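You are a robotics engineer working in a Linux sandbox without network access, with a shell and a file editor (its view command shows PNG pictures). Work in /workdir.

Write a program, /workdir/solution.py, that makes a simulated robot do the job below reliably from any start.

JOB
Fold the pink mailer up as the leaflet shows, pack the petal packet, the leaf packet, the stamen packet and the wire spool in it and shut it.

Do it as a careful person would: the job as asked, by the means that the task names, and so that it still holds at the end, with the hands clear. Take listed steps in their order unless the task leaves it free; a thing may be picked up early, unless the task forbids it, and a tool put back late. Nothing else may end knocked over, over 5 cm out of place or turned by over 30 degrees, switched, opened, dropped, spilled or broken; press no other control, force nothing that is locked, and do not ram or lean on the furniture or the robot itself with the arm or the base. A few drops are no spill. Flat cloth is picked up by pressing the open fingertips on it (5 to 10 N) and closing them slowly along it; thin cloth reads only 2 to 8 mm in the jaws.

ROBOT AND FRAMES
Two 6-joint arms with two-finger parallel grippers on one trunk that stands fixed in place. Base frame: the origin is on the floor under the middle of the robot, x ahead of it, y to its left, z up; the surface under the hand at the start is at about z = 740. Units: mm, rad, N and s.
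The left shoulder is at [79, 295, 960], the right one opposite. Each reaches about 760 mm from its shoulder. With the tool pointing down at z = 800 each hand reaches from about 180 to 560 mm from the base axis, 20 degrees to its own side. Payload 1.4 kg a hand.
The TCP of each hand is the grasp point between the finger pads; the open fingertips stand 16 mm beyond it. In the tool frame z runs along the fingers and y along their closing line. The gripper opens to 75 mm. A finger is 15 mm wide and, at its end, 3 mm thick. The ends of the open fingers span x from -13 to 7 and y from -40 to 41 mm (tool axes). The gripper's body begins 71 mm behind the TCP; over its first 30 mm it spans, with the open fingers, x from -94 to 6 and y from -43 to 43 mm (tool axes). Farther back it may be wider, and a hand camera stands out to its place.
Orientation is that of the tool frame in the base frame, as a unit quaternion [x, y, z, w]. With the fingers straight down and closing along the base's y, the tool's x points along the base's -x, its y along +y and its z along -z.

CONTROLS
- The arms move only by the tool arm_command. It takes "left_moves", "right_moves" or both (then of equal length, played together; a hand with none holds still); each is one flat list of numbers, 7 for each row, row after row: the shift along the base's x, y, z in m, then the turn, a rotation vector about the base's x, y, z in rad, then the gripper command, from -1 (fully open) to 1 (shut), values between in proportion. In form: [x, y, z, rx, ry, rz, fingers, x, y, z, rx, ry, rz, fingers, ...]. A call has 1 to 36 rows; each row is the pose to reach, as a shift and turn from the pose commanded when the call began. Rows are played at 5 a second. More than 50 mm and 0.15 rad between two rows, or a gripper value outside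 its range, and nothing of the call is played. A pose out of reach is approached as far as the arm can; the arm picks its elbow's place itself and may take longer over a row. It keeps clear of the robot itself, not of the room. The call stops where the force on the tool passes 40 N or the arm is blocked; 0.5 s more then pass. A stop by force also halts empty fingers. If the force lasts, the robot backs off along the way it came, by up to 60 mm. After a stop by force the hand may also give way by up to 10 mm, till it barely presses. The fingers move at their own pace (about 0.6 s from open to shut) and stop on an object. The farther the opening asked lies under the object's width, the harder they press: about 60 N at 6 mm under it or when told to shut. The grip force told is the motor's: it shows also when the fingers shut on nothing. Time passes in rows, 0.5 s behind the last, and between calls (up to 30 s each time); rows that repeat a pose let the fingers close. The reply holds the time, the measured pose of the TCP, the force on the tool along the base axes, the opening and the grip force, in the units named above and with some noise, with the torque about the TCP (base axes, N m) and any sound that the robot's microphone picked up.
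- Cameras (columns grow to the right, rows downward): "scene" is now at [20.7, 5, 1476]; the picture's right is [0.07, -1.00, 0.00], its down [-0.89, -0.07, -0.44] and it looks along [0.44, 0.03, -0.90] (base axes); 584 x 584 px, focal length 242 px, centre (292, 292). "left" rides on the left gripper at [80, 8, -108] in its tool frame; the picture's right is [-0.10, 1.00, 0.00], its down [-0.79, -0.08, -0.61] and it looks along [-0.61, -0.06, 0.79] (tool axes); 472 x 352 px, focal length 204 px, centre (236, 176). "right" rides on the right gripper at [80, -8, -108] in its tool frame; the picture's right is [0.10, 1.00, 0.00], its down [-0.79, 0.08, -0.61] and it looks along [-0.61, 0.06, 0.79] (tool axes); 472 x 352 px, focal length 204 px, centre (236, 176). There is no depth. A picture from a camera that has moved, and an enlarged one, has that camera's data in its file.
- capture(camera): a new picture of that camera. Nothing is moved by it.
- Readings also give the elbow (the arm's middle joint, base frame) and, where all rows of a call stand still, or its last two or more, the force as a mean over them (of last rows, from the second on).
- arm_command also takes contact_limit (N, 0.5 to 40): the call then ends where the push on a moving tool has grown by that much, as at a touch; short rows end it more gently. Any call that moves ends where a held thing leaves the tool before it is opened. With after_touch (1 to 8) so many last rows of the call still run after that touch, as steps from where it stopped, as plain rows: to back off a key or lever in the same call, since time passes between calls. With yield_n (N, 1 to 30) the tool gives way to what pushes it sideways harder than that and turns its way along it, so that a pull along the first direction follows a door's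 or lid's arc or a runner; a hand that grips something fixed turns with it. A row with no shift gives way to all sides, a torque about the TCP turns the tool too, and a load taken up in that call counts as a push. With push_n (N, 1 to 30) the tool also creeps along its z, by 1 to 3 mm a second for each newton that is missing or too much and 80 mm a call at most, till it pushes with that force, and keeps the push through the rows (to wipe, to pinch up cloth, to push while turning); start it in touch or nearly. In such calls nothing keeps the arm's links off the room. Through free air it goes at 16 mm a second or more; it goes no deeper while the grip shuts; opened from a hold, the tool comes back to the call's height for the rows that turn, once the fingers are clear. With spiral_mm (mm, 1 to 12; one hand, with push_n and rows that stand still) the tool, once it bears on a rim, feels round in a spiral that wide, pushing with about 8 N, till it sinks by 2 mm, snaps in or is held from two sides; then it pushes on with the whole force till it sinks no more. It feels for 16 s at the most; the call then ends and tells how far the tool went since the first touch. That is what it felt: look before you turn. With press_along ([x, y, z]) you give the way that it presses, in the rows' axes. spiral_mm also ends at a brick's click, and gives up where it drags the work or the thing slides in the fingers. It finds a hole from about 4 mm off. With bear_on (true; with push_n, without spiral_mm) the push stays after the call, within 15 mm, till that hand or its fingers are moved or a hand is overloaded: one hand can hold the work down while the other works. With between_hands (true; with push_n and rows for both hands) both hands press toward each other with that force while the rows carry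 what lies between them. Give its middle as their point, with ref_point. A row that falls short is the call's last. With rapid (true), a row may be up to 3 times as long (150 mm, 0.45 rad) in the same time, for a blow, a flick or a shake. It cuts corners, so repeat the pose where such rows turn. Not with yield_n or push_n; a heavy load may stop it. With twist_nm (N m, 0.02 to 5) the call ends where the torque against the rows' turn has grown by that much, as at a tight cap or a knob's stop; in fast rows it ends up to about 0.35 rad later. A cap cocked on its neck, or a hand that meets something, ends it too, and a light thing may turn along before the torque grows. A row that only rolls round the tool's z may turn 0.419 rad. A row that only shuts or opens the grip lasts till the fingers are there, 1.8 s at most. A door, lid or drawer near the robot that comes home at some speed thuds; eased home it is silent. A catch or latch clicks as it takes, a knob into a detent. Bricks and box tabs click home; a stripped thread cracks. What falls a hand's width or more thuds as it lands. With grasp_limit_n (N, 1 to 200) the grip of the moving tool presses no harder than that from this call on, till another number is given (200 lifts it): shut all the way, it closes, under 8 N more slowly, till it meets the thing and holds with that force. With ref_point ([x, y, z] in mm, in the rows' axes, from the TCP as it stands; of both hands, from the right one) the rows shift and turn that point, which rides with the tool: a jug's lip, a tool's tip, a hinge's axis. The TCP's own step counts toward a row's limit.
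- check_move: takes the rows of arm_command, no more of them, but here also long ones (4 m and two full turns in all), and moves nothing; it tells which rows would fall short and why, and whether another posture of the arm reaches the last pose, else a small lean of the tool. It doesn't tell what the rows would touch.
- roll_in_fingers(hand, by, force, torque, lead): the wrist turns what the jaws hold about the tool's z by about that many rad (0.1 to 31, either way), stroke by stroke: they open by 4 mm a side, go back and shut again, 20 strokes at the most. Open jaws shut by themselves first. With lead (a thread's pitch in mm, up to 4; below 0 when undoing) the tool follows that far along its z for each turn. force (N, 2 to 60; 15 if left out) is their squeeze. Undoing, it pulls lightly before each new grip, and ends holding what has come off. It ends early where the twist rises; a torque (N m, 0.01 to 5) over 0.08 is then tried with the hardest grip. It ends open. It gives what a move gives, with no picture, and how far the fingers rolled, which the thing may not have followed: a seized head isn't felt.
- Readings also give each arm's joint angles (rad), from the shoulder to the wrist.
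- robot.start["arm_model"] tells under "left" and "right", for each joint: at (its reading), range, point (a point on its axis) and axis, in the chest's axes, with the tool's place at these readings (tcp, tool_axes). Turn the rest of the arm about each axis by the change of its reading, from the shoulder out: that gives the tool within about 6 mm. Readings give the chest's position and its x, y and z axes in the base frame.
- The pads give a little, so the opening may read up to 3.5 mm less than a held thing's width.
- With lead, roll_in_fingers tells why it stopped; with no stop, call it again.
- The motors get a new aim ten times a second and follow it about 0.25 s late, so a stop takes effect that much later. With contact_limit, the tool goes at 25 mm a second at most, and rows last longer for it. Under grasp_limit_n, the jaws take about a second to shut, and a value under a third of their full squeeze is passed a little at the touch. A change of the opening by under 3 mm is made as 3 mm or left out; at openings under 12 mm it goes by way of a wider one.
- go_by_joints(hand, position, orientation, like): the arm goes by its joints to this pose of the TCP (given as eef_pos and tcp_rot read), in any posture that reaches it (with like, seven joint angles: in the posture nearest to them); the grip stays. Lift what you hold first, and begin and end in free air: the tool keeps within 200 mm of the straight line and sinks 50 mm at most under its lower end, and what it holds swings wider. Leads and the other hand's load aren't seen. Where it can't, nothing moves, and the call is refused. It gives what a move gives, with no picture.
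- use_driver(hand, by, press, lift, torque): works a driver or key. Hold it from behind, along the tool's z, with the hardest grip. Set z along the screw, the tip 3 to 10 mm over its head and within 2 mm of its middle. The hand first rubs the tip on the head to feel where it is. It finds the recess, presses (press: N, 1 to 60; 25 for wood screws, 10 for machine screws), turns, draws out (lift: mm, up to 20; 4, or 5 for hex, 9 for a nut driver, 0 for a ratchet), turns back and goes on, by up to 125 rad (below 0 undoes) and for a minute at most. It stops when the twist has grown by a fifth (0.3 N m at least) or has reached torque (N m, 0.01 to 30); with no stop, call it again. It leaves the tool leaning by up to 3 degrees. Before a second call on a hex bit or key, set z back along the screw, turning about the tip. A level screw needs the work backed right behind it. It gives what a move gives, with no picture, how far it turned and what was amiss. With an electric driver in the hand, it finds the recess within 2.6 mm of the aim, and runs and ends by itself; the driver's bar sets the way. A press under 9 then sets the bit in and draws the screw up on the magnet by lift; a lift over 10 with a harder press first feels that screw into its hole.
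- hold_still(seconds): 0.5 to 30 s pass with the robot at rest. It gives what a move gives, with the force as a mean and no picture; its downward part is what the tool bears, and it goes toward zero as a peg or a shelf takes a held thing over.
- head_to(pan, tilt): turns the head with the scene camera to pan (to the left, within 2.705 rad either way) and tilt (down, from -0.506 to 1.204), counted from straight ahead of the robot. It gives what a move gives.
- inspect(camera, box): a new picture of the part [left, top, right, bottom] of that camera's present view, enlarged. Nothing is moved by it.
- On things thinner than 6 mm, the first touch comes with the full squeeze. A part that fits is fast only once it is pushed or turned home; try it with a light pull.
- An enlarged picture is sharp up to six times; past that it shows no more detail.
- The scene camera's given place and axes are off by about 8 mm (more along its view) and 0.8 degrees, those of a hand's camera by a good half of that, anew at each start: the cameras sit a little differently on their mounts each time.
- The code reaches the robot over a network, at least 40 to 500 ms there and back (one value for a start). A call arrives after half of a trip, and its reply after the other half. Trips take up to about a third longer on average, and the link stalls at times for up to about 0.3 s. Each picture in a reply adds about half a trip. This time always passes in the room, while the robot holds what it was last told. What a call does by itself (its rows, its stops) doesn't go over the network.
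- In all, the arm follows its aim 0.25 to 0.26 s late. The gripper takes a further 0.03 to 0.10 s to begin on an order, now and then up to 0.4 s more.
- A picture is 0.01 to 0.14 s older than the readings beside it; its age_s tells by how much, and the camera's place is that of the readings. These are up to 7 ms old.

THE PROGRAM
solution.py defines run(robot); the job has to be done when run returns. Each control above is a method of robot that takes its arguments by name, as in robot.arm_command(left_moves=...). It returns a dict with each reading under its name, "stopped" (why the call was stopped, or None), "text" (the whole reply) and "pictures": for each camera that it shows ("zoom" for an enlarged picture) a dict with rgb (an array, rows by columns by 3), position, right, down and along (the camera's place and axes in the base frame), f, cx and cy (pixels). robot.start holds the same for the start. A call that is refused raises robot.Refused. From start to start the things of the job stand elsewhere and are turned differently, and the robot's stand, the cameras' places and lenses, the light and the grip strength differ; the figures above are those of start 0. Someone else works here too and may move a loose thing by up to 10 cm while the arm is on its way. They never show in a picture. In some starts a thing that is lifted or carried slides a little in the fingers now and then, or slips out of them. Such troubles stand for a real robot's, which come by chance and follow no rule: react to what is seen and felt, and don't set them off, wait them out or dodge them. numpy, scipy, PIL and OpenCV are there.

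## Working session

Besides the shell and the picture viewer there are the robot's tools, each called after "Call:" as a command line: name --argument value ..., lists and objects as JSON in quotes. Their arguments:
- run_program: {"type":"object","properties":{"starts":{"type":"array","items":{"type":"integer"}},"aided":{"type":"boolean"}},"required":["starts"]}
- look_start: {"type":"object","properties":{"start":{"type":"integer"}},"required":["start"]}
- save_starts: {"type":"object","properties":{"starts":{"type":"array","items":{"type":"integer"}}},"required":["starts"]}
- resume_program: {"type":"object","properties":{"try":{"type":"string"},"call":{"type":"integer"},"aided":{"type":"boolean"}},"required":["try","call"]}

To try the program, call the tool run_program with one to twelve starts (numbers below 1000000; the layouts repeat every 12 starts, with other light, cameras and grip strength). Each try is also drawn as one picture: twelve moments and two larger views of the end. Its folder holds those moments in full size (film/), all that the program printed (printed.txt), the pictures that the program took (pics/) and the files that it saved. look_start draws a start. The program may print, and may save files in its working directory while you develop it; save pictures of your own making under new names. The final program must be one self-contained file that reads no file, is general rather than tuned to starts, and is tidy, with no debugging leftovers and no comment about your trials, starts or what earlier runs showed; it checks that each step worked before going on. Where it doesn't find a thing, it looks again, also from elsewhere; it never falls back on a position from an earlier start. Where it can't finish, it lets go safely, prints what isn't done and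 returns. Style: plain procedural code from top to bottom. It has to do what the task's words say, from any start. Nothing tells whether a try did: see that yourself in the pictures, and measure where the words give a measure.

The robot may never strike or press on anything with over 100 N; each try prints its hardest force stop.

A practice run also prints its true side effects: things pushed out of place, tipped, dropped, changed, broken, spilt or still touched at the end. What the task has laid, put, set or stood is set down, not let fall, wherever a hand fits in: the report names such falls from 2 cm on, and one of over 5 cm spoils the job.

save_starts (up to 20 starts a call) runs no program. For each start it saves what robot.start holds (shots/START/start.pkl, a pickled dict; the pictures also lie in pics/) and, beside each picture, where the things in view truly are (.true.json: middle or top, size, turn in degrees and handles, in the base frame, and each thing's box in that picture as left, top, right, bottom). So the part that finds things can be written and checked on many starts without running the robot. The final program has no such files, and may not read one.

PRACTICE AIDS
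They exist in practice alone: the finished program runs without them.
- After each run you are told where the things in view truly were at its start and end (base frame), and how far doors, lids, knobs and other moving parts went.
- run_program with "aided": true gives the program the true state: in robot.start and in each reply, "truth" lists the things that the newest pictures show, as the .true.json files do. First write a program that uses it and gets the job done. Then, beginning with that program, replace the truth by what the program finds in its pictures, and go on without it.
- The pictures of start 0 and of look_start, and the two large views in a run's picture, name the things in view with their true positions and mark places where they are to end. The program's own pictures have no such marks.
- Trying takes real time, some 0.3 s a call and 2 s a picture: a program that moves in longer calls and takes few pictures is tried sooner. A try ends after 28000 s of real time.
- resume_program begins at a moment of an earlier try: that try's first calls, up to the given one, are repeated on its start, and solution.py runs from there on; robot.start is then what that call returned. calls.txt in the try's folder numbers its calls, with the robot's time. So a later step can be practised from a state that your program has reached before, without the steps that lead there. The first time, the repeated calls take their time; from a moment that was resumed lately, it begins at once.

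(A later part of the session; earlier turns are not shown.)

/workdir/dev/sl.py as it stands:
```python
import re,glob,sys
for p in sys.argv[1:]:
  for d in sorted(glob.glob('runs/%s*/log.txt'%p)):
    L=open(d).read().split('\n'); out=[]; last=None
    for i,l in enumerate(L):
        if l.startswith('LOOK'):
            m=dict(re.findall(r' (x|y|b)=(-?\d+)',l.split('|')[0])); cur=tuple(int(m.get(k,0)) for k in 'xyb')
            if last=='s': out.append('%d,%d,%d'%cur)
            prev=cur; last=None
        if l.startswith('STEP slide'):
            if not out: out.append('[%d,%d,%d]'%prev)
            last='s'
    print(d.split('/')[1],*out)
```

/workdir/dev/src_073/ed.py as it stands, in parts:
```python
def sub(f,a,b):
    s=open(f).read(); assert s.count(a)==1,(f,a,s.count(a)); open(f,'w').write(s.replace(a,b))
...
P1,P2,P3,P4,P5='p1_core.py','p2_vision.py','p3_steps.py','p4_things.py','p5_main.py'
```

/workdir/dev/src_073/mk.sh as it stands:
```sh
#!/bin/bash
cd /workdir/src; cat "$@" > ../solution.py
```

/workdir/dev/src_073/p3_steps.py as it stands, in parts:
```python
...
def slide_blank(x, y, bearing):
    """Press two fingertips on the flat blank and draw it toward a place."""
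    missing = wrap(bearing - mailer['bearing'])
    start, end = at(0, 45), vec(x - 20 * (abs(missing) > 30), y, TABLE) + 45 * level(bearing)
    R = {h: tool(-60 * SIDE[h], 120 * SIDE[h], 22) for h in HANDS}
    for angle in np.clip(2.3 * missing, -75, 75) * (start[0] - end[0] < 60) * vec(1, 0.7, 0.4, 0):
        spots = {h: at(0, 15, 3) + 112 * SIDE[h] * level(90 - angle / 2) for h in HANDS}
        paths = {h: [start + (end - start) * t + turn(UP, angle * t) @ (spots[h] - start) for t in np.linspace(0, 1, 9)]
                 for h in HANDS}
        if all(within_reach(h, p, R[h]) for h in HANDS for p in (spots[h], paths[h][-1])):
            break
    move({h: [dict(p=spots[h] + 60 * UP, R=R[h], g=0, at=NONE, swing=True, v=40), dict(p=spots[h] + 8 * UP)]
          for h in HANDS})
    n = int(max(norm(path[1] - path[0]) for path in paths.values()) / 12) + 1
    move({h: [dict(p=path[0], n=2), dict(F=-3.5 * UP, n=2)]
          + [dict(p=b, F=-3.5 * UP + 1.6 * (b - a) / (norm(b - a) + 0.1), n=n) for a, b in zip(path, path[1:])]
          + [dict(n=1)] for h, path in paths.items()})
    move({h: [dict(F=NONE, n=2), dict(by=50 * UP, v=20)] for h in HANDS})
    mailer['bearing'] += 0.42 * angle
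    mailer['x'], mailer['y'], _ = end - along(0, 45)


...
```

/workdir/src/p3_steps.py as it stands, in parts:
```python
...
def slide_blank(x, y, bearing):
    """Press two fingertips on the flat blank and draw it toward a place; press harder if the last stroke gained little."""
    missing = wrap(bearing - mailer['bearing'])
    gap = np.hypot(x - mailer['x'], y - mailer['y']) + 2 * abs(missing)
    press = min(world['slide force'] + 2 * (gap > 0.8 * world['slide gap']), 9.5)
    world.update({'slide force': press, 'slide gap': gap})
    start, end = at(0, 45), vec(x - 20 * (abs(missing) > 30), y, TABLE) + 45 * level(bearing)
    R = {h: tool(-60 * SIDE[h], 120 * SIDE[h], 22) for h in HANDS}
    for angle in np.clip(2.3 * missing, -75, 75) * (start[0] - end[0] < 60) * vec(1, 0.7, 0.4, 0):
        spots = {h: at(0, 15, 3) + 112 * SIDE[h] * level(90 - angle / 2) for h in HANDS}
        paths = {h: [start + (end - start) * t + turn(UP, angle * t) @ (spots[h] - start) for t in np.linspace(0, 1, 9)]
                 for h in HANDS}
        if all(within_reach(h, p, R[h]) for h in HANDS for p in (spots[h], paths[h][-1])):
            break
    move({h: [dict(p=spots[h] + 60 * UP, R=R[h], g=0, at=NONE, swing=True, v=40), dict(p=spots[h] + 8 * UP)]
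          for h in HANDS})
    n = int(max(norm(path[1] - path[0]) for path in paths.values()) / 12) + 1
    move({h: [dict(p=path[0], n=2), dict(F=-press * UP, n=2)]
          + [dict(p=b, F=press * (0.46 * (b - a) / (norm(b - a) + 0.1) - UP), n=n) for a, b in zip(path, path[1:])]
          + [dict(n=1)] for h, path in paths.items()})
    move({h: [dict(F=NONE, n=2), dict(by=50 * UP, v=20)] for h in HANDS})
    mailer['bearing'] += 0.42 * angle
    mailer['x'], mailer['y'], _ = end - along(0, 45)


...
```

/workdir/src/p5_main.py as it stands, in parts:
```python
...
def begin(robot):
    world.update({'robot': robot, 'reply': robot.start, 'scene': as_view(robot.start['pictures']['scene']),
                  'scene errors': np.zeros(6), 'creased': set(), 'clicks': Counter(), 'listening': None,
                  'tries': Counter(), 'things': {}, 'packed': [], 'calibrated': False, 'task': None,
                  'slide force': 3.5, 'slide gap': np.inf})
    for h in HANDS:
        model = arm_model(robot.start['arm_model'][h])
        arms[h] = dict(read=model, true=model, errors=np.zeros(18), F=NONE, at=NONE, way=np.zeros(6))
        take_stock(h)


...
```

```bash
cd /workdir; python3 dev/sl.py 074 075; for r in 074_start202 075_start63; do grep -E "slide_blank:(1[6-9]) " runs/$r/log.txt | cut -c1-170; done
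```

```text
074_start202 [334,89,-6] 319,61,-17 341,41,-33 370,49,-62 387,43,-60
075_start63 [388,35,-155] 406,65,-109 415,62,-81 410,47,-59 390,41,-60
  #15 slide_blank:17 l(-48,92,1) e(-1,4,-2) g0.0 f5 r(159,15,5) e(-3,4,2) g0.0 f4 | x=319 y=60 b=-17
  #28 slide_blank:17 l(-91,62,1) e(1,5,-2) g0.0 f7 r(130,68,5) e(-2,1,2) g0.0 f5 | x=341 y=39 b=-33
  #41 slide_blank:17 l(-143,60,3) e(2,-1,-0) g0.0 f9 r(77,77,5) e(-2,4,2) g0.0 f7 | x=369 y=47 b=-61
  #54 slide_blank:17 l(-64,-69,1) e(-2,-1,-2) g0.0 f8 r(39,130,5) e(3,-2,2) g0.0 f12 | x=387 y=42
  #15 slide_blank:17 l(115,31,1) e(9,6,-2) g0.0 f10 r(-108,-16,4) e(5,6,1) g0.0 f13 | x=407 y=65 b=-110
  #28 slide_blank:17 l(123,-7,1) e(9,-3,-2) g0.0 f7 r(-64,119,4) e(9,0,1) g0.0 f14 | x=416 y=63 b=-81
  #41 slide_blank:17 l(66,-74,1) e(4,-5,-2) g0.0 f10 r(18,143,4) e(12,-5,1) g0.0 f15 | x=411 y=47 b=-59
  #54 slide_blank:17 l(-29,-87,2) e(9,-2,-1) g0.0 f9 r(77,102,6) e(-3,-4,3) g0.0 f12 | x=391 y=41
```

```bash
cd /workdir/src; python3 - <<'EOF'
from ed import *
sub(P5,"'slide force': 3.5,","'slide force': 5.5,")
sub(P3,'''draw it toward a place; press harder if the last stroke gained little."""''','''draw it toward a place.
    They press harder if the last stroke gained little."""''')
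EOF
cd ..
timeout 500 python3 dev/dry2.py 3 2>&1 | tail -5; src/mk.sh p1_core.py p2_vision.py p3_steps.py p4_things.py p5_main.py; python3 -m py_compile solution.py; grep -c -E "DEV|truth|harness|open\(" solution.py; awk '{ if (length>m) m=length } END {print m, NR}' solution.py; cp -r src dev/src_076; cp solution.py dev/final_076.py
```

```text
pack wire spool t=853 n=277 
fold_tuck t=902 n=291 
fold_wings t=948 n=303 
tuck_in t=990 n=316 
The mailer is folded, packed and shut.
0
127 1661
```

Call:
run_program --starts '[300,301,302,303,304,305,306,307,308,309,310,311]' --aided false

```text
start 300: the program ran to its end; ended at 1198 s after 467 calls; force stops 0; side effects: none; picture: runs/076_start300/film.png
truly, at the start (base frame, mm): pink mailer middle [365.0, 81.0, 741.0], turned -89.0 degrees; petal packet middle [385.0, 404.0, 749.0], turned -99.0 degrees; pink mailer inside top [369.0, 81.0, 743.0], turned -89.0 degrees; leaf packet middle [489.0, 312.0, 748.0], turned 140.0 degrees; stamen packet middle [276.0, -341.0, 748.0], turned 123.0 degrees; wire spool middle [445.0, -329.0, 748.0], turned -89.0 degrees; pink mailer right inner wall middle [370.0, -118.0, 741.0], turned to 0.0 degrees (shut 90.0, open 0.0); pink mailer right wall top middle [369.0, -84.0, 741.0], turned to 0.0 degrees (shut 90.0, open 0.0); pink mailer right front ear middle [282.0, -41.0, 741.0], turned to -0.0 degrees (shut 90.0, open 0.0); pink mailer right outer wall middle [368.0, -49.0, 741.0], turned to -0.0 degrees (shut 90.0, open 0.0); pink mailer left outer wall middle [362.0, 211.0, 741.0], turned to -0.0 degrees (shut 90.0, open 0.0); pink mailer left wall top middle [361.0, 245.0, 741.0], turned to 0.0 degrees (shut 90.0, open 0.0); pink mailer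 left front ear middle [276.0, 198.0, 741.0], turned to -0.0 degrees (shut 90.0, open 0.0); pink mailer left inner wall middle [361.0, 280.0, 741.0], turned to 0.0 degrees (shut 90.0, open 0.0); pink mailer right back ear middle [455.0, -37.0, 741.0], turned to 0.0 degrees (shut 90.0, open 0.0); pink mailer left back ear middle [449.0, 203.0, 741.0], turned to 0.0 degrees (shut 90.0, open 0.0)
truly, at the end (base frame, mm): pink mailer middle [539.0, -5.0, 741.0], turned -88.0 degrees; pink mailer right front ear middle [511.0, -101.0, 772.0], turned to 89.5 degrees (shut 90.0, open 0.0); pink mailer right wall top middle [543.0, -100.0, 805.0], turned to 80.8 degrees (shut 90.0, open 0.0); pink mailer left wall top middle [536.0, 90.0, 805.0], turned to 83.4 degrees (shut 90.0, open 0.0); pink mailer right outer wall middle [543.0, -104.0, 773.0], turned to 89.6 degrees (shut 90.0, open 0.0); pink mailer left outer wall middle [536.0, 93.0, 773.0], turned to 89.6 degrees (shut 90.0, open 0.0); pink mailer right inner wall middle [542.0, -96.0, 775.0], turned to 98.4 degrees (shut 90.0, open 0.0); pink mailer left inner wall middle [536.0, 86.0, 774.0], turned to 96.2 degrees (shut 90.0, open 0.0); pink mailer right lid wing middle [543.0, -92.0, 779.0], turned to 89.0 degrees (shut 90.0, open 0.0); pink mailer left lid wing middle [538.0, 82.0, 779.0], turned to 88.7 degrees (shut 90.0, open 0.0); pink mailer front wall middle [483.0, -7.0, 773.0], turned to 89.2 degrees (shut 90.0, open 0.0); pink mailer tuck flap middle [486.0, -7.0, 772.0], turned to 88.3 degrees (shut 90.0, open 0.0)
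truly, parts that move: pink mailer right inner wall turns from 90 (shut) to 0 (open) degrees: 0 at the start, -0.1 to 107.5 on the way, 98.4 at the end; pink mailer right wall top turns from 90 (shut) to 0 (open) degrees: 0 at the start, 0 to 98.4 on the way, 80.8 at the end; pink mailer right front ear turns from 90 (shut) to 0 (open) degrees: -0 at the start, -8.6 to 153.1 on the way, 89.5 at the end; pink mailer right outer wall turns from 90 (shut) to 0 (open) degrees: -0 at the start, -0 to 90.4 on the way, 89.6 at the end; pink mailer left outer wall turns from 90 (shut) to 0 (open) degrees: -0 at the start, -0.2 to 90.4 on the way, 89.6 at the end; pink mailer left wall top turns from 90 (shut) to 0 (open) degrees: 0 at the start, -0.2 to 98.5 on the way, 83.4 at the end; pink mailer left front ear turns from 90 (shut) to 0 (open) degrees: -0 at the start, -8.6 to 154.7 on the way, 89.5 at the end; pink mailer left inner wall turns from 90 (shut) to 0 (open) degrees: 0 at the start, 0 to 107.5 on the way, 96.2 at the end
The mailer is folded, packed and shut.

start 301: the program ran to its end; ended at 1148 s after 460 calls; force stops 0; side effects: none; picture: runs/076_start301/film.png
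truly, at the start (base frame, mm): pink mailer middle [392.0, 17.0, 741.0], turned -173.0 degrees; petal packet middle [461.0, 209.0, 749.0], turned -44.0 degrees; pink mailer inside top [392.0, 13.0, 743.0], turned -173.0 degrees; leaf packet middle [343.0, 247.0, 748.0], turned 144.0 degrees; stamen packet middle [327.0, -395.0, 748.0], turned -92.0 degrees; wire spool middle [249.0, -177.0, 748.0], turned -5.0 degrees; pink mailer right lid wing middle [303.0, -170.0, 741.0], turned to 0.0 degrees (shut 90.0, open 0.0); pink mailer right back ear middle [283.0, -83.0, 741.0], turned to 0.0 degrees (shut 90.0, open 0.0); pink mailer lid middle [412.0, -157.0, 741.0], turned to -0.0 degrees (shut 90.0, open 0.0); pink mailer back wall middle [402.0, -71.0, 741.0], turned to -0.0 degrees (shut 90.0, open 0.0); pink mailer tuck flap middle [422.0, -239.0, 741.0], turned to -0.0 degrees (shut 90.0, open 0.0); pink mailer right outer wall middle [263.0, 2.0, 741.0], turned to -0.0 degrees (shut 90.0, open 0.0); pink mailer right wall top middle [228.0, -3.0, 741.0], turned to -0.0 degrees (shut 90.0, open 0.0); pink mailer right inner wall middle [194.0, -7.0, 741.0], turned to -0.0 degrees (shut 90.0, open 0.0); pink mailer left lid wing middle [522.0, -144.0, 741.0], turned to 0.0 degrees (shut 90.0, open 0.0); pink mailer right front ear middle [263.0, 89.0, 741.0], turned to -0.0 degrees (shut 90.0, open 0.0)
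truly, at the end (base frame, mm): pink mailer middle [543.0, 4.0, 741.0], turned -86.0 degrees; pink mailer right front ear middle [518.0, -93.0, 772.0], turned to 89.5 degrees (shut 90.0, open 0.0); pink mailer left wall top middle [536.0, 99.0, 805.0], turned to 84.0 degrees (shut 90.0, open 0.0); pink mailer left front ear middle [504.0, 96.0, 772.0], turned to 89.5 degrees (shut 90.0, open 0.0); pink mailer right wall top middle [550.0, -91.0, 805.0], turned to 80.4 degrees (shut 90.0, open 0.0); pink mailer left outer wall middle [535.0, 102.0, 773.0], turned to 89.6 degrees (shut 90.0, open 0.0); pink mailer right outer wall middle [550.0, -94.0, 773.0], turned to 89.6 degrees (shut 90.0, open 0.0); pink mailer left inner wall middle [536.0, 95.0, 774.0], turned to 96.1 degrees (shut 90.0, open 0.0); pink mailer left lid wing middle [537.0, 91.0, 779.0], turned to 88.2 degrees (shut 90.0, open 0.0); pink mailer right inner wall middle [549.0, -87.0, 775.0], turned to 98.8 degrees (shut 90.0, open 0.0); pink mailer right lid wing middle [550.0, -83.0, 779.0], turned to 89.0 degrees (shut 90.0, open 0.0); pink mailer front wall middle [486.0, 0.0, 773.0], turned to 89.2 degrees (shut 90.0, open 0.0); pink mailer tuck flap middle [489.0, 0.0, 772.0], turned to 88.3 degrees (shut 90.0, open 0.0)
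truly, parts that move: pink mailer right lid wing turns from 90 (shut) to 0 (open) degrees: 0 at the start, -26.4 to 92.8 on the way, 89 at the end; pink mailer right back ear turns from 90 (shut) to 0 (open) degrees: 0 at the start, -40.1 to 151.1 on the way, 89.5 at the end; pink mailer lid turns from 90 (shut) to 0 (open) degrees: -0 at the start, -13.2 to 91.2 on the way, 91.2 at the end; pink mailer back wall turns from 90 (shut) to 0 (open) degrees: -0 at the start, -0 to 151.3 on the way, 91.2 at the end; pink mailer tuck flap turns from 90 (shut) to 0 (open) degrees: -0 at the start, -0.7 to 114.2 on the way, 88.3 at the end; pink mailer right outer wall turns from 90 (shut) to 0 (open) degrees: -0 at the start, -0 to 90.4 on the way, 89.6 at the end; pink mailer right wall top turns from 90 (shut) to 0 (open) degrees: -0 at the start, -0 to 94.2 on the way, 80.4 at the end; pink mailer right inner wall turns from 90 (shut) to 0 (open) degrees: -0 at the start, -0.1 to 109.7 on the way, 98.8 at the end
The mailer is folded, packed and shut.

start 302: the program ran to its end; ended at 1133 s after 454 calls; force stops 0; side effects: none; picture: runs/076_start302/film.png
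truly, at the start (base frame, mm): pink mailer middle [496.0, -92.0, 741.0], turned 96.0 degrees; petal packet middle [310.0, 100.0, 749.0], turned -113.0 degrees; pink mailer inside top [492.0, -92.0, 743.0], turned 96.0 degrees; leaf packet middle [493.0, 305.0, 748.0], turned -118.0 degrees; stamen packet middle [354.0, -412.0, 748.0], turned 56.0 degrees; wire spool middle [276.0, -437.0, 748.0], turned -152.0 degrees; pink mailer left lid wing middle [334.0, -220.0, 741.0], turned to 0.0 degrees (shut 90.0, open 0.0); pink mailer left back ear middle [422.0, -221.0, 741.0], turned to 0.0 degrees (shut 90.0, open 0.0); pink mailer lid middle [322.0, -111.0, 741.0], turned to -0.0 degrees (shut 90.0, open 0.0); pink mailer tuck flap middle [240.0, -120.0, 741.0], turned to -0.0 degrees (shut 90.0, open 0.0); pink mailer back wall middle [408.0, -101.0, 741.0], turned to -0.0 degrees (shut 90.0, open 0.0); pink mailer left outer wall middle [510.0, -221.0, 741.0], turned to -0.0 degrees (shut 90.0, open 0.0); pink mailer left wall top middle [513.0, -256.0, 741.0], turned to 0.0 degrees (shut 90.0, open 0.0); pink mailer left inner wall middle [517.0, -290.0, 741.0], turned to 0.0 degrees (shut 90.0, open 0.0); pink mailer right lid wing middle [310.0, -1.0, 741.0], turned to 0.0 degrees (shut 90.0, open 0.0); pink mailer right back ear middle [397.0, 18.0, 741.0], turned to 0.0 degrees (shut 90.0, open 0.0)
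truly, at the end (base frame, mm): pink mailer middle [547.0, 8.0, 741.0], turned -85.0 degrees; pink mailer left wall top middle [539.0, 103.0, 805.0], turned to 83.1 degrees (shut 90.0, open 0.0); pink mailer right wall top middle [555.0, -87.0, 805.0], turned to 80.0 degrees (shut 90.0, open 0.0); pink mailer left outer wall middle [539.0, 106.0, 773.0], turned to 89.6 degrees (shut 90.0, open 0.0); pink mailer right outer wall middle [556.0, -90.0, 773.0], turned to 89.6 degrees (shut 90.0, open 0.0); pink mailer left inner wall middle [539.0, 100.0, 774.0], turned to 96.9 degrees (shut 90.0, open 0.0); pink mailer left lid wing middle [541.0, 96.0, 779.0], turned to 88.3 degrees (shut 90.0, open 0.0); pink mailer right inner wall middle [555.0, -83.0, 775.0], turned to 99.2 degrees (shut 90.0, open 0.0); pink mailer right lid wing middle [556.0, -79.0, 779.0], turned to 89.0 degrees (shut 90.0, open 0.0); pink mailer front wall middle [491.0, 3.0, 773.0], turned to 89.2 degrees (shut 90.0, open 0.0); pink mailer tuck flap middle [494.0, 4.0, 772.0], turned to 88.3 degrees (shut 90.0, open 0.0)
truly, parts that move: pink mailer left lid wing turns from 90 (shut) to 0 (open) degrees: 0 at the start, -0.5 to 89.7 on the way, 88.3 at the end; pink mailer left back ear turns from 90 (shut) to 0 (open) degrees: 0 at the start, -44.2 to 146.8 on the way, 89.5 at the end; pink mailer lid turns from 90 (shut) to 0 (open) degrees: -0 at the start, -12.6 to 91.3 on the way, 91.3 at the end; pink mailer tuck flap turns from 90 (shut) to 0 (open) degrees: -0 at the start, -0.9 to 110.9 on the way, 88.3 at the end; pink mailer back wall turns from 90 (shut) to 0 (open) degrees: -0 at the start, -0.1 to 152.4 on the way, 91.1 at the end; pink mailer left outer wall turns from 90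 (shut) to 0 (open) degrees: -0 at the start, -0.1 to 90.4 on the way, 89.6 at the end; pink mailer left wall top turns from 90 (shut) to 0 (open) degrees: 0 at the start, -0.5 to 98.4 on the way, 83.1 at the end; pink mailer left inner wall turns from 90 (shut) to 0 (open) degrees: 0 at the start, 0 to 110.8 on the way, 96.9 at the end
The mailer is folded, packed and shut.

start 303: the program ran to its end; ended at 1215 s after 487 calls; force stops 0; side effects: none; picture: runs/076_start303/film.png
truly, at the start (base frame, mm): pink mailer middle [392.0, 37.0, 741.0], turned 115.0 degrees; petal packet middle [334.0, 346.0, 749.0], turned 26.0 degrees; pink mailer inside top [388.0, 35.0, 743.0], turned 115.0 degrees; leaf packet middle [482.0, 262.0, 748.0], turned 82.0 degrees; stamen packet middle [596.0, -251.0, 748.0], turned -68.0 degrees; wire spool middle [393.0, -253.0, 748.0], turned 167.0 degrees; pink mailer right wall top middle [322.0, 186.0, 741.0], turned to 0.0 degrees (shut 90.0, open 0.0); pink mailer right outer wall middle [337.0, 155.0, 741.0], turned to -0.0 degrees (shut 90.0, open 0.0); pink mailer right inner wall middle [307.0, 217.0, 741.0], turned to 0.0 degrees (shut 90.0, open 0.0); pink mailer right front ear middle [420.0, 182.0, 741.0], turned to -0.0 degrees (shut 90.0, open 0.0); pink mailer right back ear middle [263.0, 109.0, 741.0], turned to 0.0 degrees (shut 90.0, open 0.0); pink mailer front wall middle [471.0, 74.0, 741.0], turned to 0.0 degrees (shut 90.0, open 0.0); pink mailer back wall middle [312.0, 0.0, 741.0], turned to -0.0 degrees (shut 90.0, open 0.0); pink mailer right lid wing middle [187.0, 63.0, 741.0], turned to 0.0 degrees (shut 90.0, open 0.0); pink mailer lid middle [234.0, -37.0, 741.0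], turned to -0.0 degrees (shut 90.0, open 0.0); pink mailer left front ear middle [521.0, -35.0, 741.0], turned to -0.0 degrees (shut 90.0, open 0.0)
truly, at the end (base frame, mm): pink mailer middle [544.0, -5.0, 741.0], turned -86.0 degrees; pink mailer right wall top middle [551.0, -100.0, 805.0], turned to 80.5 degrees (shut 90.0, open 0.0); pink mailer left wall top middle [537.0, 90.0, 805.0], turned to 81.8 degrees (shut 90.0, open 0.0); pink mailer left front ear middle [505.0, 88.0, 772.0], turned to 89.5 degrees (shut 90.0, open 0.0); pink mailer right outer wall middle [551.0, -103.0, 773.0], turned to 89.6 degrees (shut 90.0, open 0.0); pink mailer left outer wall middle [536.0, 93.0, 773.0], turned to 89.7 degrees (shut 90.0, open 0.0); pink mailer right inner wall middle [551.0, -96.0, 775.0], turned to 98.8 degrees (shut 90.0, open 0.0); pink mailer right lid wing middle [551.0, -92.0, 779.0], turned to 89.0 degrees (shut 90.0, open 0.0); pink mailer left inner wall middle [537.0, 87.0, 774.0], turned to 98.4 degrees (shut 90.0, open 0.0); pink mailer left lid wing middle [538.0, 83.0, 779.0], turned to 88.0 degrees (shut 90.0, open 0.0); pink mailer front wall middle [487.0, -9.0, 773.0], turned to 89.2 degrees (shut 90.0, open 0.0); pink mailer tuck flap middle [490.0, -9.0, 772.0], turned to 88.4 degrees (shut 90.0, open 0.0)
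truly, parts that move: pink mailer right wall top turns from 90 (shut) to 0 (open) degrees: 0 at the start, 0 to 94 on the way, 80.5 at the end; pink mailer right outer wall turns from 90 (shut) to 0 (open) degrees: -0 at the start, -0 to 90.3 on the way, 89.6 at the end; pink mailer right inner wall turns from 90 (shut) to 0 (open) degrees: 0 at the start, 0 to 110.5 on the way, 98.8 at the end; pink mailer right front ear turns from 90 (shut) to 0 (open) degrees: -0 at the start, -6.3 to 150.4 on the way, 89.5 at the end; pink mailer right back ear turns from 90 (shut) to 0 (open) degrees: 0 at the start, -45.9 to 150.8 on the way, 89.5 at the end; pink mailer front wall turns from 90 (shut) to 0 (open) degrees: 0 at the start, 0 to 138 on the way, 89.2 at the end; pink mailer back wall turns from 90 (shut) to 0 (open) degrees: -0 at the start, -0.1 to 152.7 on the way, 91.2 at the end; pink mailer right lid wing turns from 90 (shut) to 0 (open) degrees: 0 at the start, -26 to 93.8 on the way, 89 at the end
The mailer is folded, packed and shut.

start 304: the program ran to its end; ended at 1196 s after 468 calls; force stops 0; side effects: none; picture: runs/076_start304/film.png
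truly, at the start (base frame, mm): pink mailer middle [457.0, -83.0, 741.0], turned -87.0 degrees; petal packet middle [401.0, 248.0, 749.0], turned -6.0 degrees; pink mailer inside top [461.0, -82.0, 743.0], turned -87.0 degrees; leaf packet middle [579.0, 212.0, 748.0], turned -8.0 degrees; stamen packet middle [587.0, -330.0, 748.0], turned -20.0 degrees; wire spool middle [418.0, -429.0, 748.0], turned 154.0 degrees; pink mailer right front ear middle [376.0, -207.0, 741.0], turned to -0.0 degrees (shut 90.0, open 0.0); pink mailer left front ear middle [364.0, 33.0, 741.0], turned to -0.0 degrees (shut 90.0, open 0.0); pink mailer front wall middle [369.0, -87.0, 741.0], turned to 0.0 degrees (shut 90.0, open 0.0); pink mailer right outer wall middle [463.0, -212.0, 741.0], turned to -0.0 degrees (shut 90.0, open 0.0); pink mailer right wall top middle [465.0, -247.0, 741.0], turned to 0.0 degrees (shut 90.0, open 0.0); pink mailer right inner wall middle [467.0, -281.0, 741.0], turned to 0.0 degrees (shut 90.0, open 0.0); pink mailer left outer wall middle [450.0, 47.0, 741.0], turned to -0.0 degrees (shut 90.0, open 0.0); pink mailer left wall top middle [448.0, 82.0, 741.0], turned to 0.0 degrees (shut 90.0, open 0.0); pink mailer left inner wall middle [447.0, 116.0, 741.0], turned to 0.0 degrees (shut 90.0, open 0.0); pink mailer right back ear middle [549.0, -198.0, 741.0], turned to 0.0 degrees (shut 90.0, open 0.0)
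truly, at the end (base frame, mm): pink mailer middle [544.0, 5.0, 741.0], turned -86.0 degrees; pink mailer left wall top middle [538.0, 100.0, 805.0], turned to 82.6 degrees (shut 90.0, open 0.0); pink mailer left front ear middle [506.0, 97.0, 772.0], turned to 89.5 degrees (shut 90.0, open 0.0); pink mailer right wall top middle [551.0, -90.0, 805.0], turned to 81.0 degrees (shut 90.0, open 0.0); pink mailer left outer wall middle [538.0, 103.0, 773.0], turned to 89.6 degrees (shut 90.0, open 0.0); pink mailer right outer wall middle [551.0, -93.0, 773.0], turned to 89.6 degrees (shut 90.0, open 0.0); pink mailer left inner wall middle [538.0, 96.0, 774.0], turned to 97.3 degrees (shut 90.0, open 0.0); pink mailer right inner wall middle [551.0, -86.0, 775.0], turned to 98.3 degrees (shut 90.0, open 0.0); pink mailer left lid wing middle [539.0, 92.0, 779.0], turned to 88.4 degrees (shut 90.0, open 0.0); pink mailer right lid wing middle [552.0, -82.0, 779.0], turned to 89.0 degrees (shut 90.0, open 0.0); pink mailer front wall middle [488.0, 1.0, 773.0], turned to 89.4 degrees (shut 90.0, open 0.0); pink mailer tuck flap middle [491.0, 1.0, 772.0], turned to 88.1 degrees (shut 90.0, open 0.0)
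truly, parts that move: pink mailer right front ear turns from 90 (shut) to 0 (open) degrees: -0 at the start, -6 to 151.3 on the way, 89.5 at the end; pink mailer left front ear turns from 90 (shut) to 0 (open) degrees: -0 at the start, -6 to 148.5 on the way, 89.5 at the end; pink mailer front wall turns from 90 (shut) to 0 (open) degrees: 0 at the start, 0 to 137.8 on the way, 89.4 at the end; pink mailer right outer wall turns from 90 (shut) to 0 (open) degrees: -0 at the start, -0 to 90 on the way, 89.6 at the end; pink mailer right wall top turns from 90 (shut) to 0 (open) degrees: 0 at the start, 0 to 98.5 on the way, 81 at the end; pink mailer right inner wall turns from 90 (shut) to 0 (open) degrees: 0 at the start, 0 to 106.7 on the way, 98.3 at the end; pink mailer left outer wall turns from 90 (shut) to 0 (open) degrees: -0 at the start, -0.1 to 90.4 on the way, 89.6 at the end; pink mailer left wall top turns from 90 (shut) to 0 (open) degrees: 0 at the start, -0.9 to 98.7 on the way, 82.6 at the end
The mailer is folded, packed and shut.

start 305: the program ran to its end; ended at 1099 s after 436 calls; force stops 0; side effects: none; picture: runs/076_start305/film.png
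truly, at the start (base frame, mm): pink mailer middle [375.0, 28.0, 741.0], turned -63.0 degrees; petal packet middle [414.0, 375.0, 749.0], turned 166.0 degrees; pink mailer inside top [379.0, 29.0, 743.0], turned -63.0 degrees; leaf packet middle [560.0, 277.0, 748.0], turned -22.0 degrees; stamen packet middle [419.0, -349.0, 748.0], turned -17.0 degrees; wire spool middle [609.0, -137.0, 748.0], turned 54.0 degrees; pink mailer right front ear middle [353.0, -119.0, 741.0], turned to -0.0 degrees (shut 90.0, open 0.0); pink mailer front wall middle [297.0, -13.0, 741.0], turned to 0.0 degrees (shut 90.0, open 0.0); pink mailer right outer wall middle [435.0, -88.0, 741.0], turned to -0.0 degrees (shut 90.0, open 0.0); pink mailer right wall top middle [451.0, -119.0, 741.0], turned to 0.0 degrees (shut 90.0, open 0.0); pink mailer right inner wall middle [466.0, -149.0, 741.0], turned to 0.0 degrees (shut 90.0, open 0.0); pink mailer right back ear middle [507.0, -39.0, 741.0], turned to 0.0 degrees (shut 90.0, open 0.0); pink mailer left front ear middle [243.0, 95.0, 741.0], turned to -0.0 degrees (shut 90.0, open 0.0); pink mailer back wall middle [453.0, 68.0, 741.0], turned to -0.0 degrees (shut 90.0, open 0.0); pink mailer left outer wall middle [315.0, 143.0, 741.0], turned to -0.0 degrees (shut 90.0, open 0.0); pink mailer right lid wing middle [581.0, 10.0, 741.0], turned to 0.0 degrees (shut 90.0, open 0.0)
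truly, at the end (base frame, mm): pink mailer middle [539.0, -20.0, 741.0], turned -92.0 degrees; pink mailer right front ear middle [505.0, -114.0, 772.0], turned to 89.5 degrees (shut 90.0, open 0.0); pink mailer right wall top middle [537.0, -115.0, 805.0], turned to 80.7 degrees (shut 90.0, open 0.0); pink mailer left front ear middle [510.0, 76.0, 772.0], turned to 89.5 degrees (shut 90.0, open 0.0); pink mailer right outer wall middle [537.0, -118.0, 773.0], turned to 89.6 degrees (shut 90.0, open 0.0); pink mailer left wall top middle [542.0, 75.0, 805.0], turned to 86.5 degrees (shut 90.0, open 0.0); pink mailer right inner wall middle [537.0, -111.0, 775.0], turned to 98.6 degrees (shut 90.0, open 0.0); pink mailer right lid wing middle [538.0, -107.0, 779.0], turned to 89.0 degrees (shut 90.0, open 0.0); pink mailer left outer wall middle [542.0, 79.0, 773.0], turned to 89.6 degrees (shut 90.0, open 0.0); pink mailer left inner wall middle [542.0, 72.0, 774.0], turned to 93.4 degrees (shut 90.0, open 0.0); pink mailer left lid wing middle [542.0, 68.0, 779.0], turned to 88.4 degrees (shut 90.0, open 0.0); pink mailer front wall middle [482.0, -18.0, 773.0], turned to 89.2 degrees (shut 90.0, open 0.0); pink mailer tuck flap middle [485.0, -18.0, 772.0], turned to 88.3 degrees (shut 90.0, open 0.0); pink mailer lid middle [539.0, -20.0, 802.0], turned to 91.3 degrees (shut 90.0, open 0.0)
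truly, parts that move: pink mailer right front ear turns from 90 (shut) to 0 (open) degrees: -0 at the start, -11.7 to 155.1 on the way, 89.5 at the end; pink mailer front wall turns from 90 (shut) to 0 (open) degrees: 0 at the start, 0 to 140.6 on the way, 89.2 at the end; pink mailer right outer wall turns from 90 (shut) to 0 (open) degrees: -0 at the start, -0 to 90.4 on the way, 89.6 at the end; pink mailer right wall top turns from 90 (shut) to 0 (open) degrees: 0 at the start, 0 to 98.1 on the way, 80.7 at the end; pink mailer right inner wall turns from 90 (shut) to 0 (open) degrees: 0 at the start, 0 to 111 on the way, 98.6 at the end; pink mailer right back ear turns from 90 (shut) to 0 (open) degrees: 0 at the start, -41.9 to 149.1 on the way, 89.5 at the end; pink mailer left front ear turns from 90 (shut) to 0 (open) degrees: -0 at the start, -11.7 to 149.3 on the way, 89.5 at the end; pink mailer back wall turns from 90 (shut) to 0 (open) degrees: -0 at the start, -0 to 151.7 on the way, 91.1 at the end
The mailer is folded, packed and shut.

start 306: the program ran to its end; ended at 1161 s after 471 calls; force stops 0; side effects: none; picture: runs/076_start306/film.png
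truly, at the start (base frame, mm): pink mailer middle [472.0, -49.0, 741.0], turned -109.0 degrees; petal packet middle [362.0, 204.0, 749.0], turned 80.0 degrees; pink mailer inside top [476.0, -50.0, 743.0], turned -109.0 degrees; leaf packet middle [599.0, 268.0, 748.0], turned -51.0 degrees; stamen packet middle [490.0, -348.0, 748.0], turned 105.0 degrees; wire spool middle [378.0, -328.0, 748.0], turned -147.0 degrees; pink mailer left front ear middle [430.0, 93.0, 741.0], turned to -0.0 degrees (shut 90.0, open 0.0); pink mailer right front ear middle [351.0, -134.0, 741.0], turned to -0.0 degrees (shut 90.0, open 0.0); pink mailer front wall middle [389.0, -20.0, 741.0], turned to 0.0 degrees (shut 90.0, open 0.0); pink mailer right outer wall middle [429.0, -172.0, 741.0], turned to -0.0 degrees (shut 90.0, open 0.0); pink mailer right wall top middle [418.0, -205.0, 741.0], turned to 0.0 degrees (shut 90.0, open 0.0); pink mailer right inner wall middle [406.0, -237.0, 741.0], turned to 0.0 degrees (shut 90.0, open 0.0); pink mailer left outer wall middle [515.0, 74.0, 741.0], turned to -0.0 degrees (shut 90.0, open 0.0); pink mailer left wall top middle [527.0, 106.0, 741.0], turned to 0.0 degrees (shut 90.0, open 0.0); pink mailer left inner wall middle [538.0, 139.0, 741.0], turned to 0.0 degrees (shut 90.0, open 0.0); pink mailer right back ear middle [514.0, -191.0, 741.0], turned to 0.0 degrees (shut 90.0, open 0.0)
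truly, at the end (base frame, mm): pink mailer middle [544.0, 0.0, 741.0], turned -91.0 degrees; pink mailer right wall top middle [542.0, -95.0, 805.0], turned to 80.3 degrees (shut 90.0, open 0.0); pink mailer left front ear middle [514.0, 96.0, 772.0], turned to 89.5 degrees (shut 90.0, open 0.0); pink mailer left wall top middle [546.0, 95.0, 805.0], turned to 83.0 degrees (shut 90.0, open 0.0); pink mailer right outer wall middle [542.0, -98.0, 773.0], turned to 89.6 degrees (shut 90.0, open 0.0); pink mailer right inner wall middle [542.0, -91.0, 775.0], turned to 99.0 degrees (shut 90.0, open 0.0); pink mailer right lid wing middle [544.0, -87.0, 779.0], turned to 89.0 degrees (shut 90.0, open 0.0); pink mailer left outer wall middle [546.0, 99.0, 773.0], turned to 89.6 degrees (shut 90.0, open 0.0); pink mailer left inner wall middle [546.0, 92.0, 774.0], turned to 97.2 degrees (shut 90.0, open 0.0); pink mailer left lid wing middle [547.0, 88.0, 779.0], turned to 88.1 degrees (shut 90.0, open 0.0); pink mailer front wall middle [487.0, 1.0, 773.0], turned to 89.3 degrees (shut 90.0, open 0.0); pink mailer tuck flap middle [490.0, 1.0, 772.0], turned to 88.1 degrees (shut 90.0, open 0.0)
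truly, parts that move: pink mailer left front ear turns from 90 (shut) to 0 (open) degrees: -0 at the start, -8.6 to 147.4 on the way, 89.5 at the end; pink mailer right front ear turns from 90 (shut) to 0 (open) degrees: -0 at the start, -8.6 to 152.7 on the way, 89.5 at the end; pink mailer front wall turns from 90 (shut) to 0 (open) degrees: 0 at the start, 0 to 139.1 on the way, 89.3 at the end; pink mailer right outer wall turns from 90 (shut) to 0 (open) degrees: -0 at the start, -0 to 90.4 on the way, 89.6 at the end; pink mailer right wall top turns from 90 (shut) to 0 (open) degrees: 0 at the start, 0 to 92.7 on the way, 80.3 at the end; pink mailer right inner wall turns from 90 (shut) to 0 (open) degrees: 0 at the start, 0 to 109.3 on the way, 99 at the end; pink mailer left outer wall turns from 90 (shut) to 0 (open) degrees: -0 at the start, -0.1 to 90.4 on the way, 89.6 at the end; pink mailer left wall top turns from 90 (shut) to 0 (open) degrees: 0 at the start, -0.9 to 98.6 on the way, 83 at the end
The mailer is folded, packed and shut.

start 307: the program ran to its end; ended at 1271 s after 459 calls; force stops 0; side effects: none; picture: runs/076_start307/film.png
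truly, at the start (base frame, mm): pink mailer middle [469.0, -69.0, 741.0], turned -126.0 degrees; petal packet middle [461.0, 170.0, 749.0], turned 114.0 degrees; pink mailer inside top [472.0, -71.0, 743.0], turned -126.0 degrees; leaf packet middle [555.0, 212.0, 748.0], turned -96.0 degrees; stamen packet middle [414.0, -343.0, 748.0], turned 97.0 degrees; wire spool middle [666.0, -404.0, 748.0], turned 68.0 degrees; pink mailer front wall middle [398.0, -17.0, 741.0], turned to 0.0 degrees (shut 90.0, open 0.0); pink mailer right front ear middle [328.0, -114.0, 741.0], turned to -0.0 degrees (shut 90.0, open 0.0); pink mailer left front ear middle [470.0, 79.0, 741.0], turned to -0.0 degrees (shut 90.0, open 0.0); pink mailer right outer wall middle [391.0, -173.0, 741.0], turned to -0.0 degrees (shut 90.0, open 0.0); pink mailer left outer wall middle [546.0, 36.0, 741.0], turned to -0.0 degrees (shut 90.0, open 0.0); pink mailer right wall top middle [371.0, -201.0, 741.0], turned to 0.0 degrees (shut 90.0, open 0.0); pink mailer left wall top middle [567.0, 64.0, 741.0], turned to 0.0 degrees (shut 90.0, open 0.0); pink mailer right inner wall middle [350.0, -229.0, 741.0], turned to 0.0 degrees (shut 90.0, open 0.0); pink mailer left inner wall middle [587.0, 92.0, 741.0], turned to 0.0 degrees (shut 90.0, open 0.0); pink mailer back wall middle [540.0, -121.0, 741.0], turned to -0.0 degrees (shut 90.0, open 0.0)
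truly, at the end (base frame, mm): pink mailer middle [543.0, -5.0, 741.0], turned -88.0 degrees; pink mailer right front ear middle [514.0, -101.0, 772.0], turned to 89.5 degrees (shut 90.0, open 0.0); pink mailer right wall top middle [546.0, -100.0, 805.0], turned to 80.7 degrees (shut 90.0, open 0.0); pink mailer left wall top middle [539.0, 90.0, 805.0], turned to 84.4 degrees (shut 90.0, open 0.0); pink mailer right outer wall middle [546.0, -104.0, 773.0], turned to 89.6 degrees (shut 90.0, open 0.0); pink mailer left outer wall middle [539.0, 93.0, 773.0], turned to 89.6 degrees (shut 90.0, open 0.0); pink mailer right inner wall middle [546.0, -97.0, 775.0], turned to 98.6 degrees (shut 90.0, open 0.0); pink mailer left inner wall middle [539.0, 86.0, 774.0], turned to 95.5 degrees (shut 90.0, open 0.0); pink mailer right lid wing middle [547.0, -92.0, 779.0], turned to 89.0 degrees (shut 90.0, open 0.0); pink mailer left lid wing middle [540.0, 82.0, 779.0], turned to 88.4 degrees (shut 90.0, open 0.0); pink mailer front wall middle [486.0, -7.0, 773.0], turned to 89.2 degrees (shut 90.0, open 0.0); pink mailer tuck flap middle [489.0, -7.0, 772.0], turned to 88.3 degrees (shut 90.0, open 0.0)
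truly, parts that move: pink mailer front wall turns from 90 (shut) to 0 (open) degrees: 0 at the start, 0 to 139.6 on the way, 89.2 at the end; pink mailer right front ear turns from 90 (shut) to 0 (open) degrees: -0 at the start, -9.6 to 152.7 on the way, 89.5 at the end; pink mailer left front ear turns from 90 (shut) to 0 (open) degrees: -0 at the start, -9.6 to 148.3 on the way, 89.5 at the end; pink mailer right outer wall turns from 90 (shut) to 0 (open) degrees: -0 at the start, -0 to 89.8 on the way, 89.6 at the end; pink mailer left outer wall turns from 90 (shut) to 0 (open) degrees: -0 at the start, -0.2 to 90.4 on the way, 89.6 at the end; pink mailer right wall top turns from 90 (shut) to 0 (open) degrees: 0 at the start, 0 to 95.1 on the way, 80.7 at the end; pink mailer left wall top turns from 90 (shut) to 0 (open) degrees: 0 at the start, -0.5 to 98.5 on the way, 84.4 at the end; pink mailer right inner wall turns from 90 (shut) to 0 (open) degrees: 0 at the start, 0 to 106.5 on the way, 98.6 at the end
The mailer is folded, packed and shut.

start 308: the program ran to its end; ended at 1150 s after 472 calls; force stops 0; side effects: none; picture: runs/076_start308/film.png
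truly, at the start (base frame, mm): pink mailer middle [336.0, -20.0, 741.0], turned -173.0 degrees; petal packet middle [299.0, 227.0, 749.0], turned -92.0 degrees; pink mailer inside top [337.0, -24.0, 743.0], turned -173.0 degrees; leaf packet middle [505.0, 178.0, 748.0], turned -134.0 degrees; stamen packet middle [447.0, -442.0, 748.0], turned -155.0 degrees; wire spool middle [223.0, -444.0, 748.0], turned 158.0 degrees; pink mailer front wall middle [326.0, 67.0, 741.0], turned to 0.0 degrees (shut 90.0, open 0.0); pink mailer lid middle [357.0, -193.0, 741.0], turned to -0.0 degrees (shut 90.0, open 0.0); pink mailer tuck flap middle [367.0, -275.0, 741.0], turned to -0.0 degrees (shut 90.0, open 0.0); pink mailer right lid wing middle [248.0, -207.0, 741.0], turned to 0.0 degrees (shut 90.0, open 0.0); pink mailer back wall middle [347.0, -108.0, 741.0], turned to -0.0 degrees (shut 90.0, open 0.0); pink mailer right front ear middle [207.0, 52.0, 741.0], turned to -0.0 degrees (shut 90.0, open 0.0); pink mailer left front ear middle [445.0, 80.0, 741.0], turned to -0.0 degrees (shut 90.0, open 0.0); pink mailer left lid wing middle [467.0, -180.0, 741.0], turned to 0.0 degrees (shut 90.0, open 0.0); pink mailer right back ear middle [227.0, -121.0, 741.0], turned to 0.0 degrees (shut 90.0, open 0.0); pink mailer right outer wall middle [207.0, -36.0, 741.0], turned to -0.0 degrees (shut 90.0, open 0.0)
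truly, at the end (base frame, mm): pink mailer middle [538.0, -5.0, 741.0], turned -91.0 degrees; pink mailer right wall top middle [536.0, -101.0, 805.0], turned to 80.5 degrees (shut 90.0, open 0.0); pink mailer left wall top middle [539.0, 90.0, 805.0], turned to 81.5 degrees (shut 90.0, open 0.0); pink mailer right outer wall middle [536.0, -104.0, 773.0], turned to 89.6 degrees (shut 90.0, open 0.0); pink mailer right inner wall middle [536.0, -97.0, 775.0], turned to 98.8 degrees (shut 90.0, open 0.0); pink mailer right lid wing middle [537.0, -93.0, 779.0], turned to 89.0 degrees (shut 90.0, open 0.0); pink mailer left outer wall middle [539.0, 93.0, 773.0], turned to 89.7 degrees (shut 90.0, open 0.0); pink mailer left inner wall middle [539.0, 86.0, 775.0], turned to 98.6 degrees (shut 90.0, open 0.0); pink mailer left lid wing middle [540.0, 82.0, 779.0], turned to 88.2 degrees (shut 90.0, open 0.0); pink mailer front wall middle [481.0, -5.0, 773.0], turned to 89.3 degrees (shut 90.0, open 0.0); pink mailer tuck flap middle [484.0, -5.0, 772.0], turned to 88.3 degrees (shut 90.0, open 0.0); pink mailer lid middle [538.0, -5.0, 802.0], turned to 91.3 degrees (shut 90.0, open 0.0)
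truly, parts that move: pink mailer front wall turns from 90 (shut) to 0 (open) degrees: 0 at the start, -0.2 to 138.8 on the way, 89.3 at the end; pink mailer lid turns from 90 (shut) to 0 (open) degrees: -0 at the start, -13.9 to 91.3 on the way, 91.3 at the end; pink mailer tuck flap turns from 90 (shut) to 0 (open) degrees: -0 at the start, -0.8 to 112.1 on the way, 88.3 at the end; pink mailer right lid wing turns from 90 (shut) to 0 (open) degrees: 0 at the start, -26.9 to 91.5 on the way, 89 at the end; pink mailer back wall turns from 90 (shut) to 0 (open) degrees: -0 at the start, -0 to 152.5 on the way, 91.1 at the end; pink mailer right front ear turns from 90 (shut) to 0 (open) degrees: -0 at the start, -7.9 to 150.8 on the way, 89.5 at the end; pink mailer left front ear turns from 90 (shut) to 0 (open) degrees: -0 at the start, -7.9 to 153.2 on the way, 89.5 at the end; pink mailer left lid wing turns from 90 (shut) to 0 (open) degrees: 0 at the start, -2.1 to 91.4 on the way, 88.2 at the end
Setback: stopped in row 3 (right hand): the held thing left the tool; the commanded pose is now the measured one
Setback: stopped in row 31 (left hand): the held thing left the tool; the commanded pose is now the measured one
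The mailer is folded, packed and shut.

start 309: the program ran to its end; ended at 1013 s after 411 calls; force stops 0; side effects: none; picture: runs/076_start309/film.png
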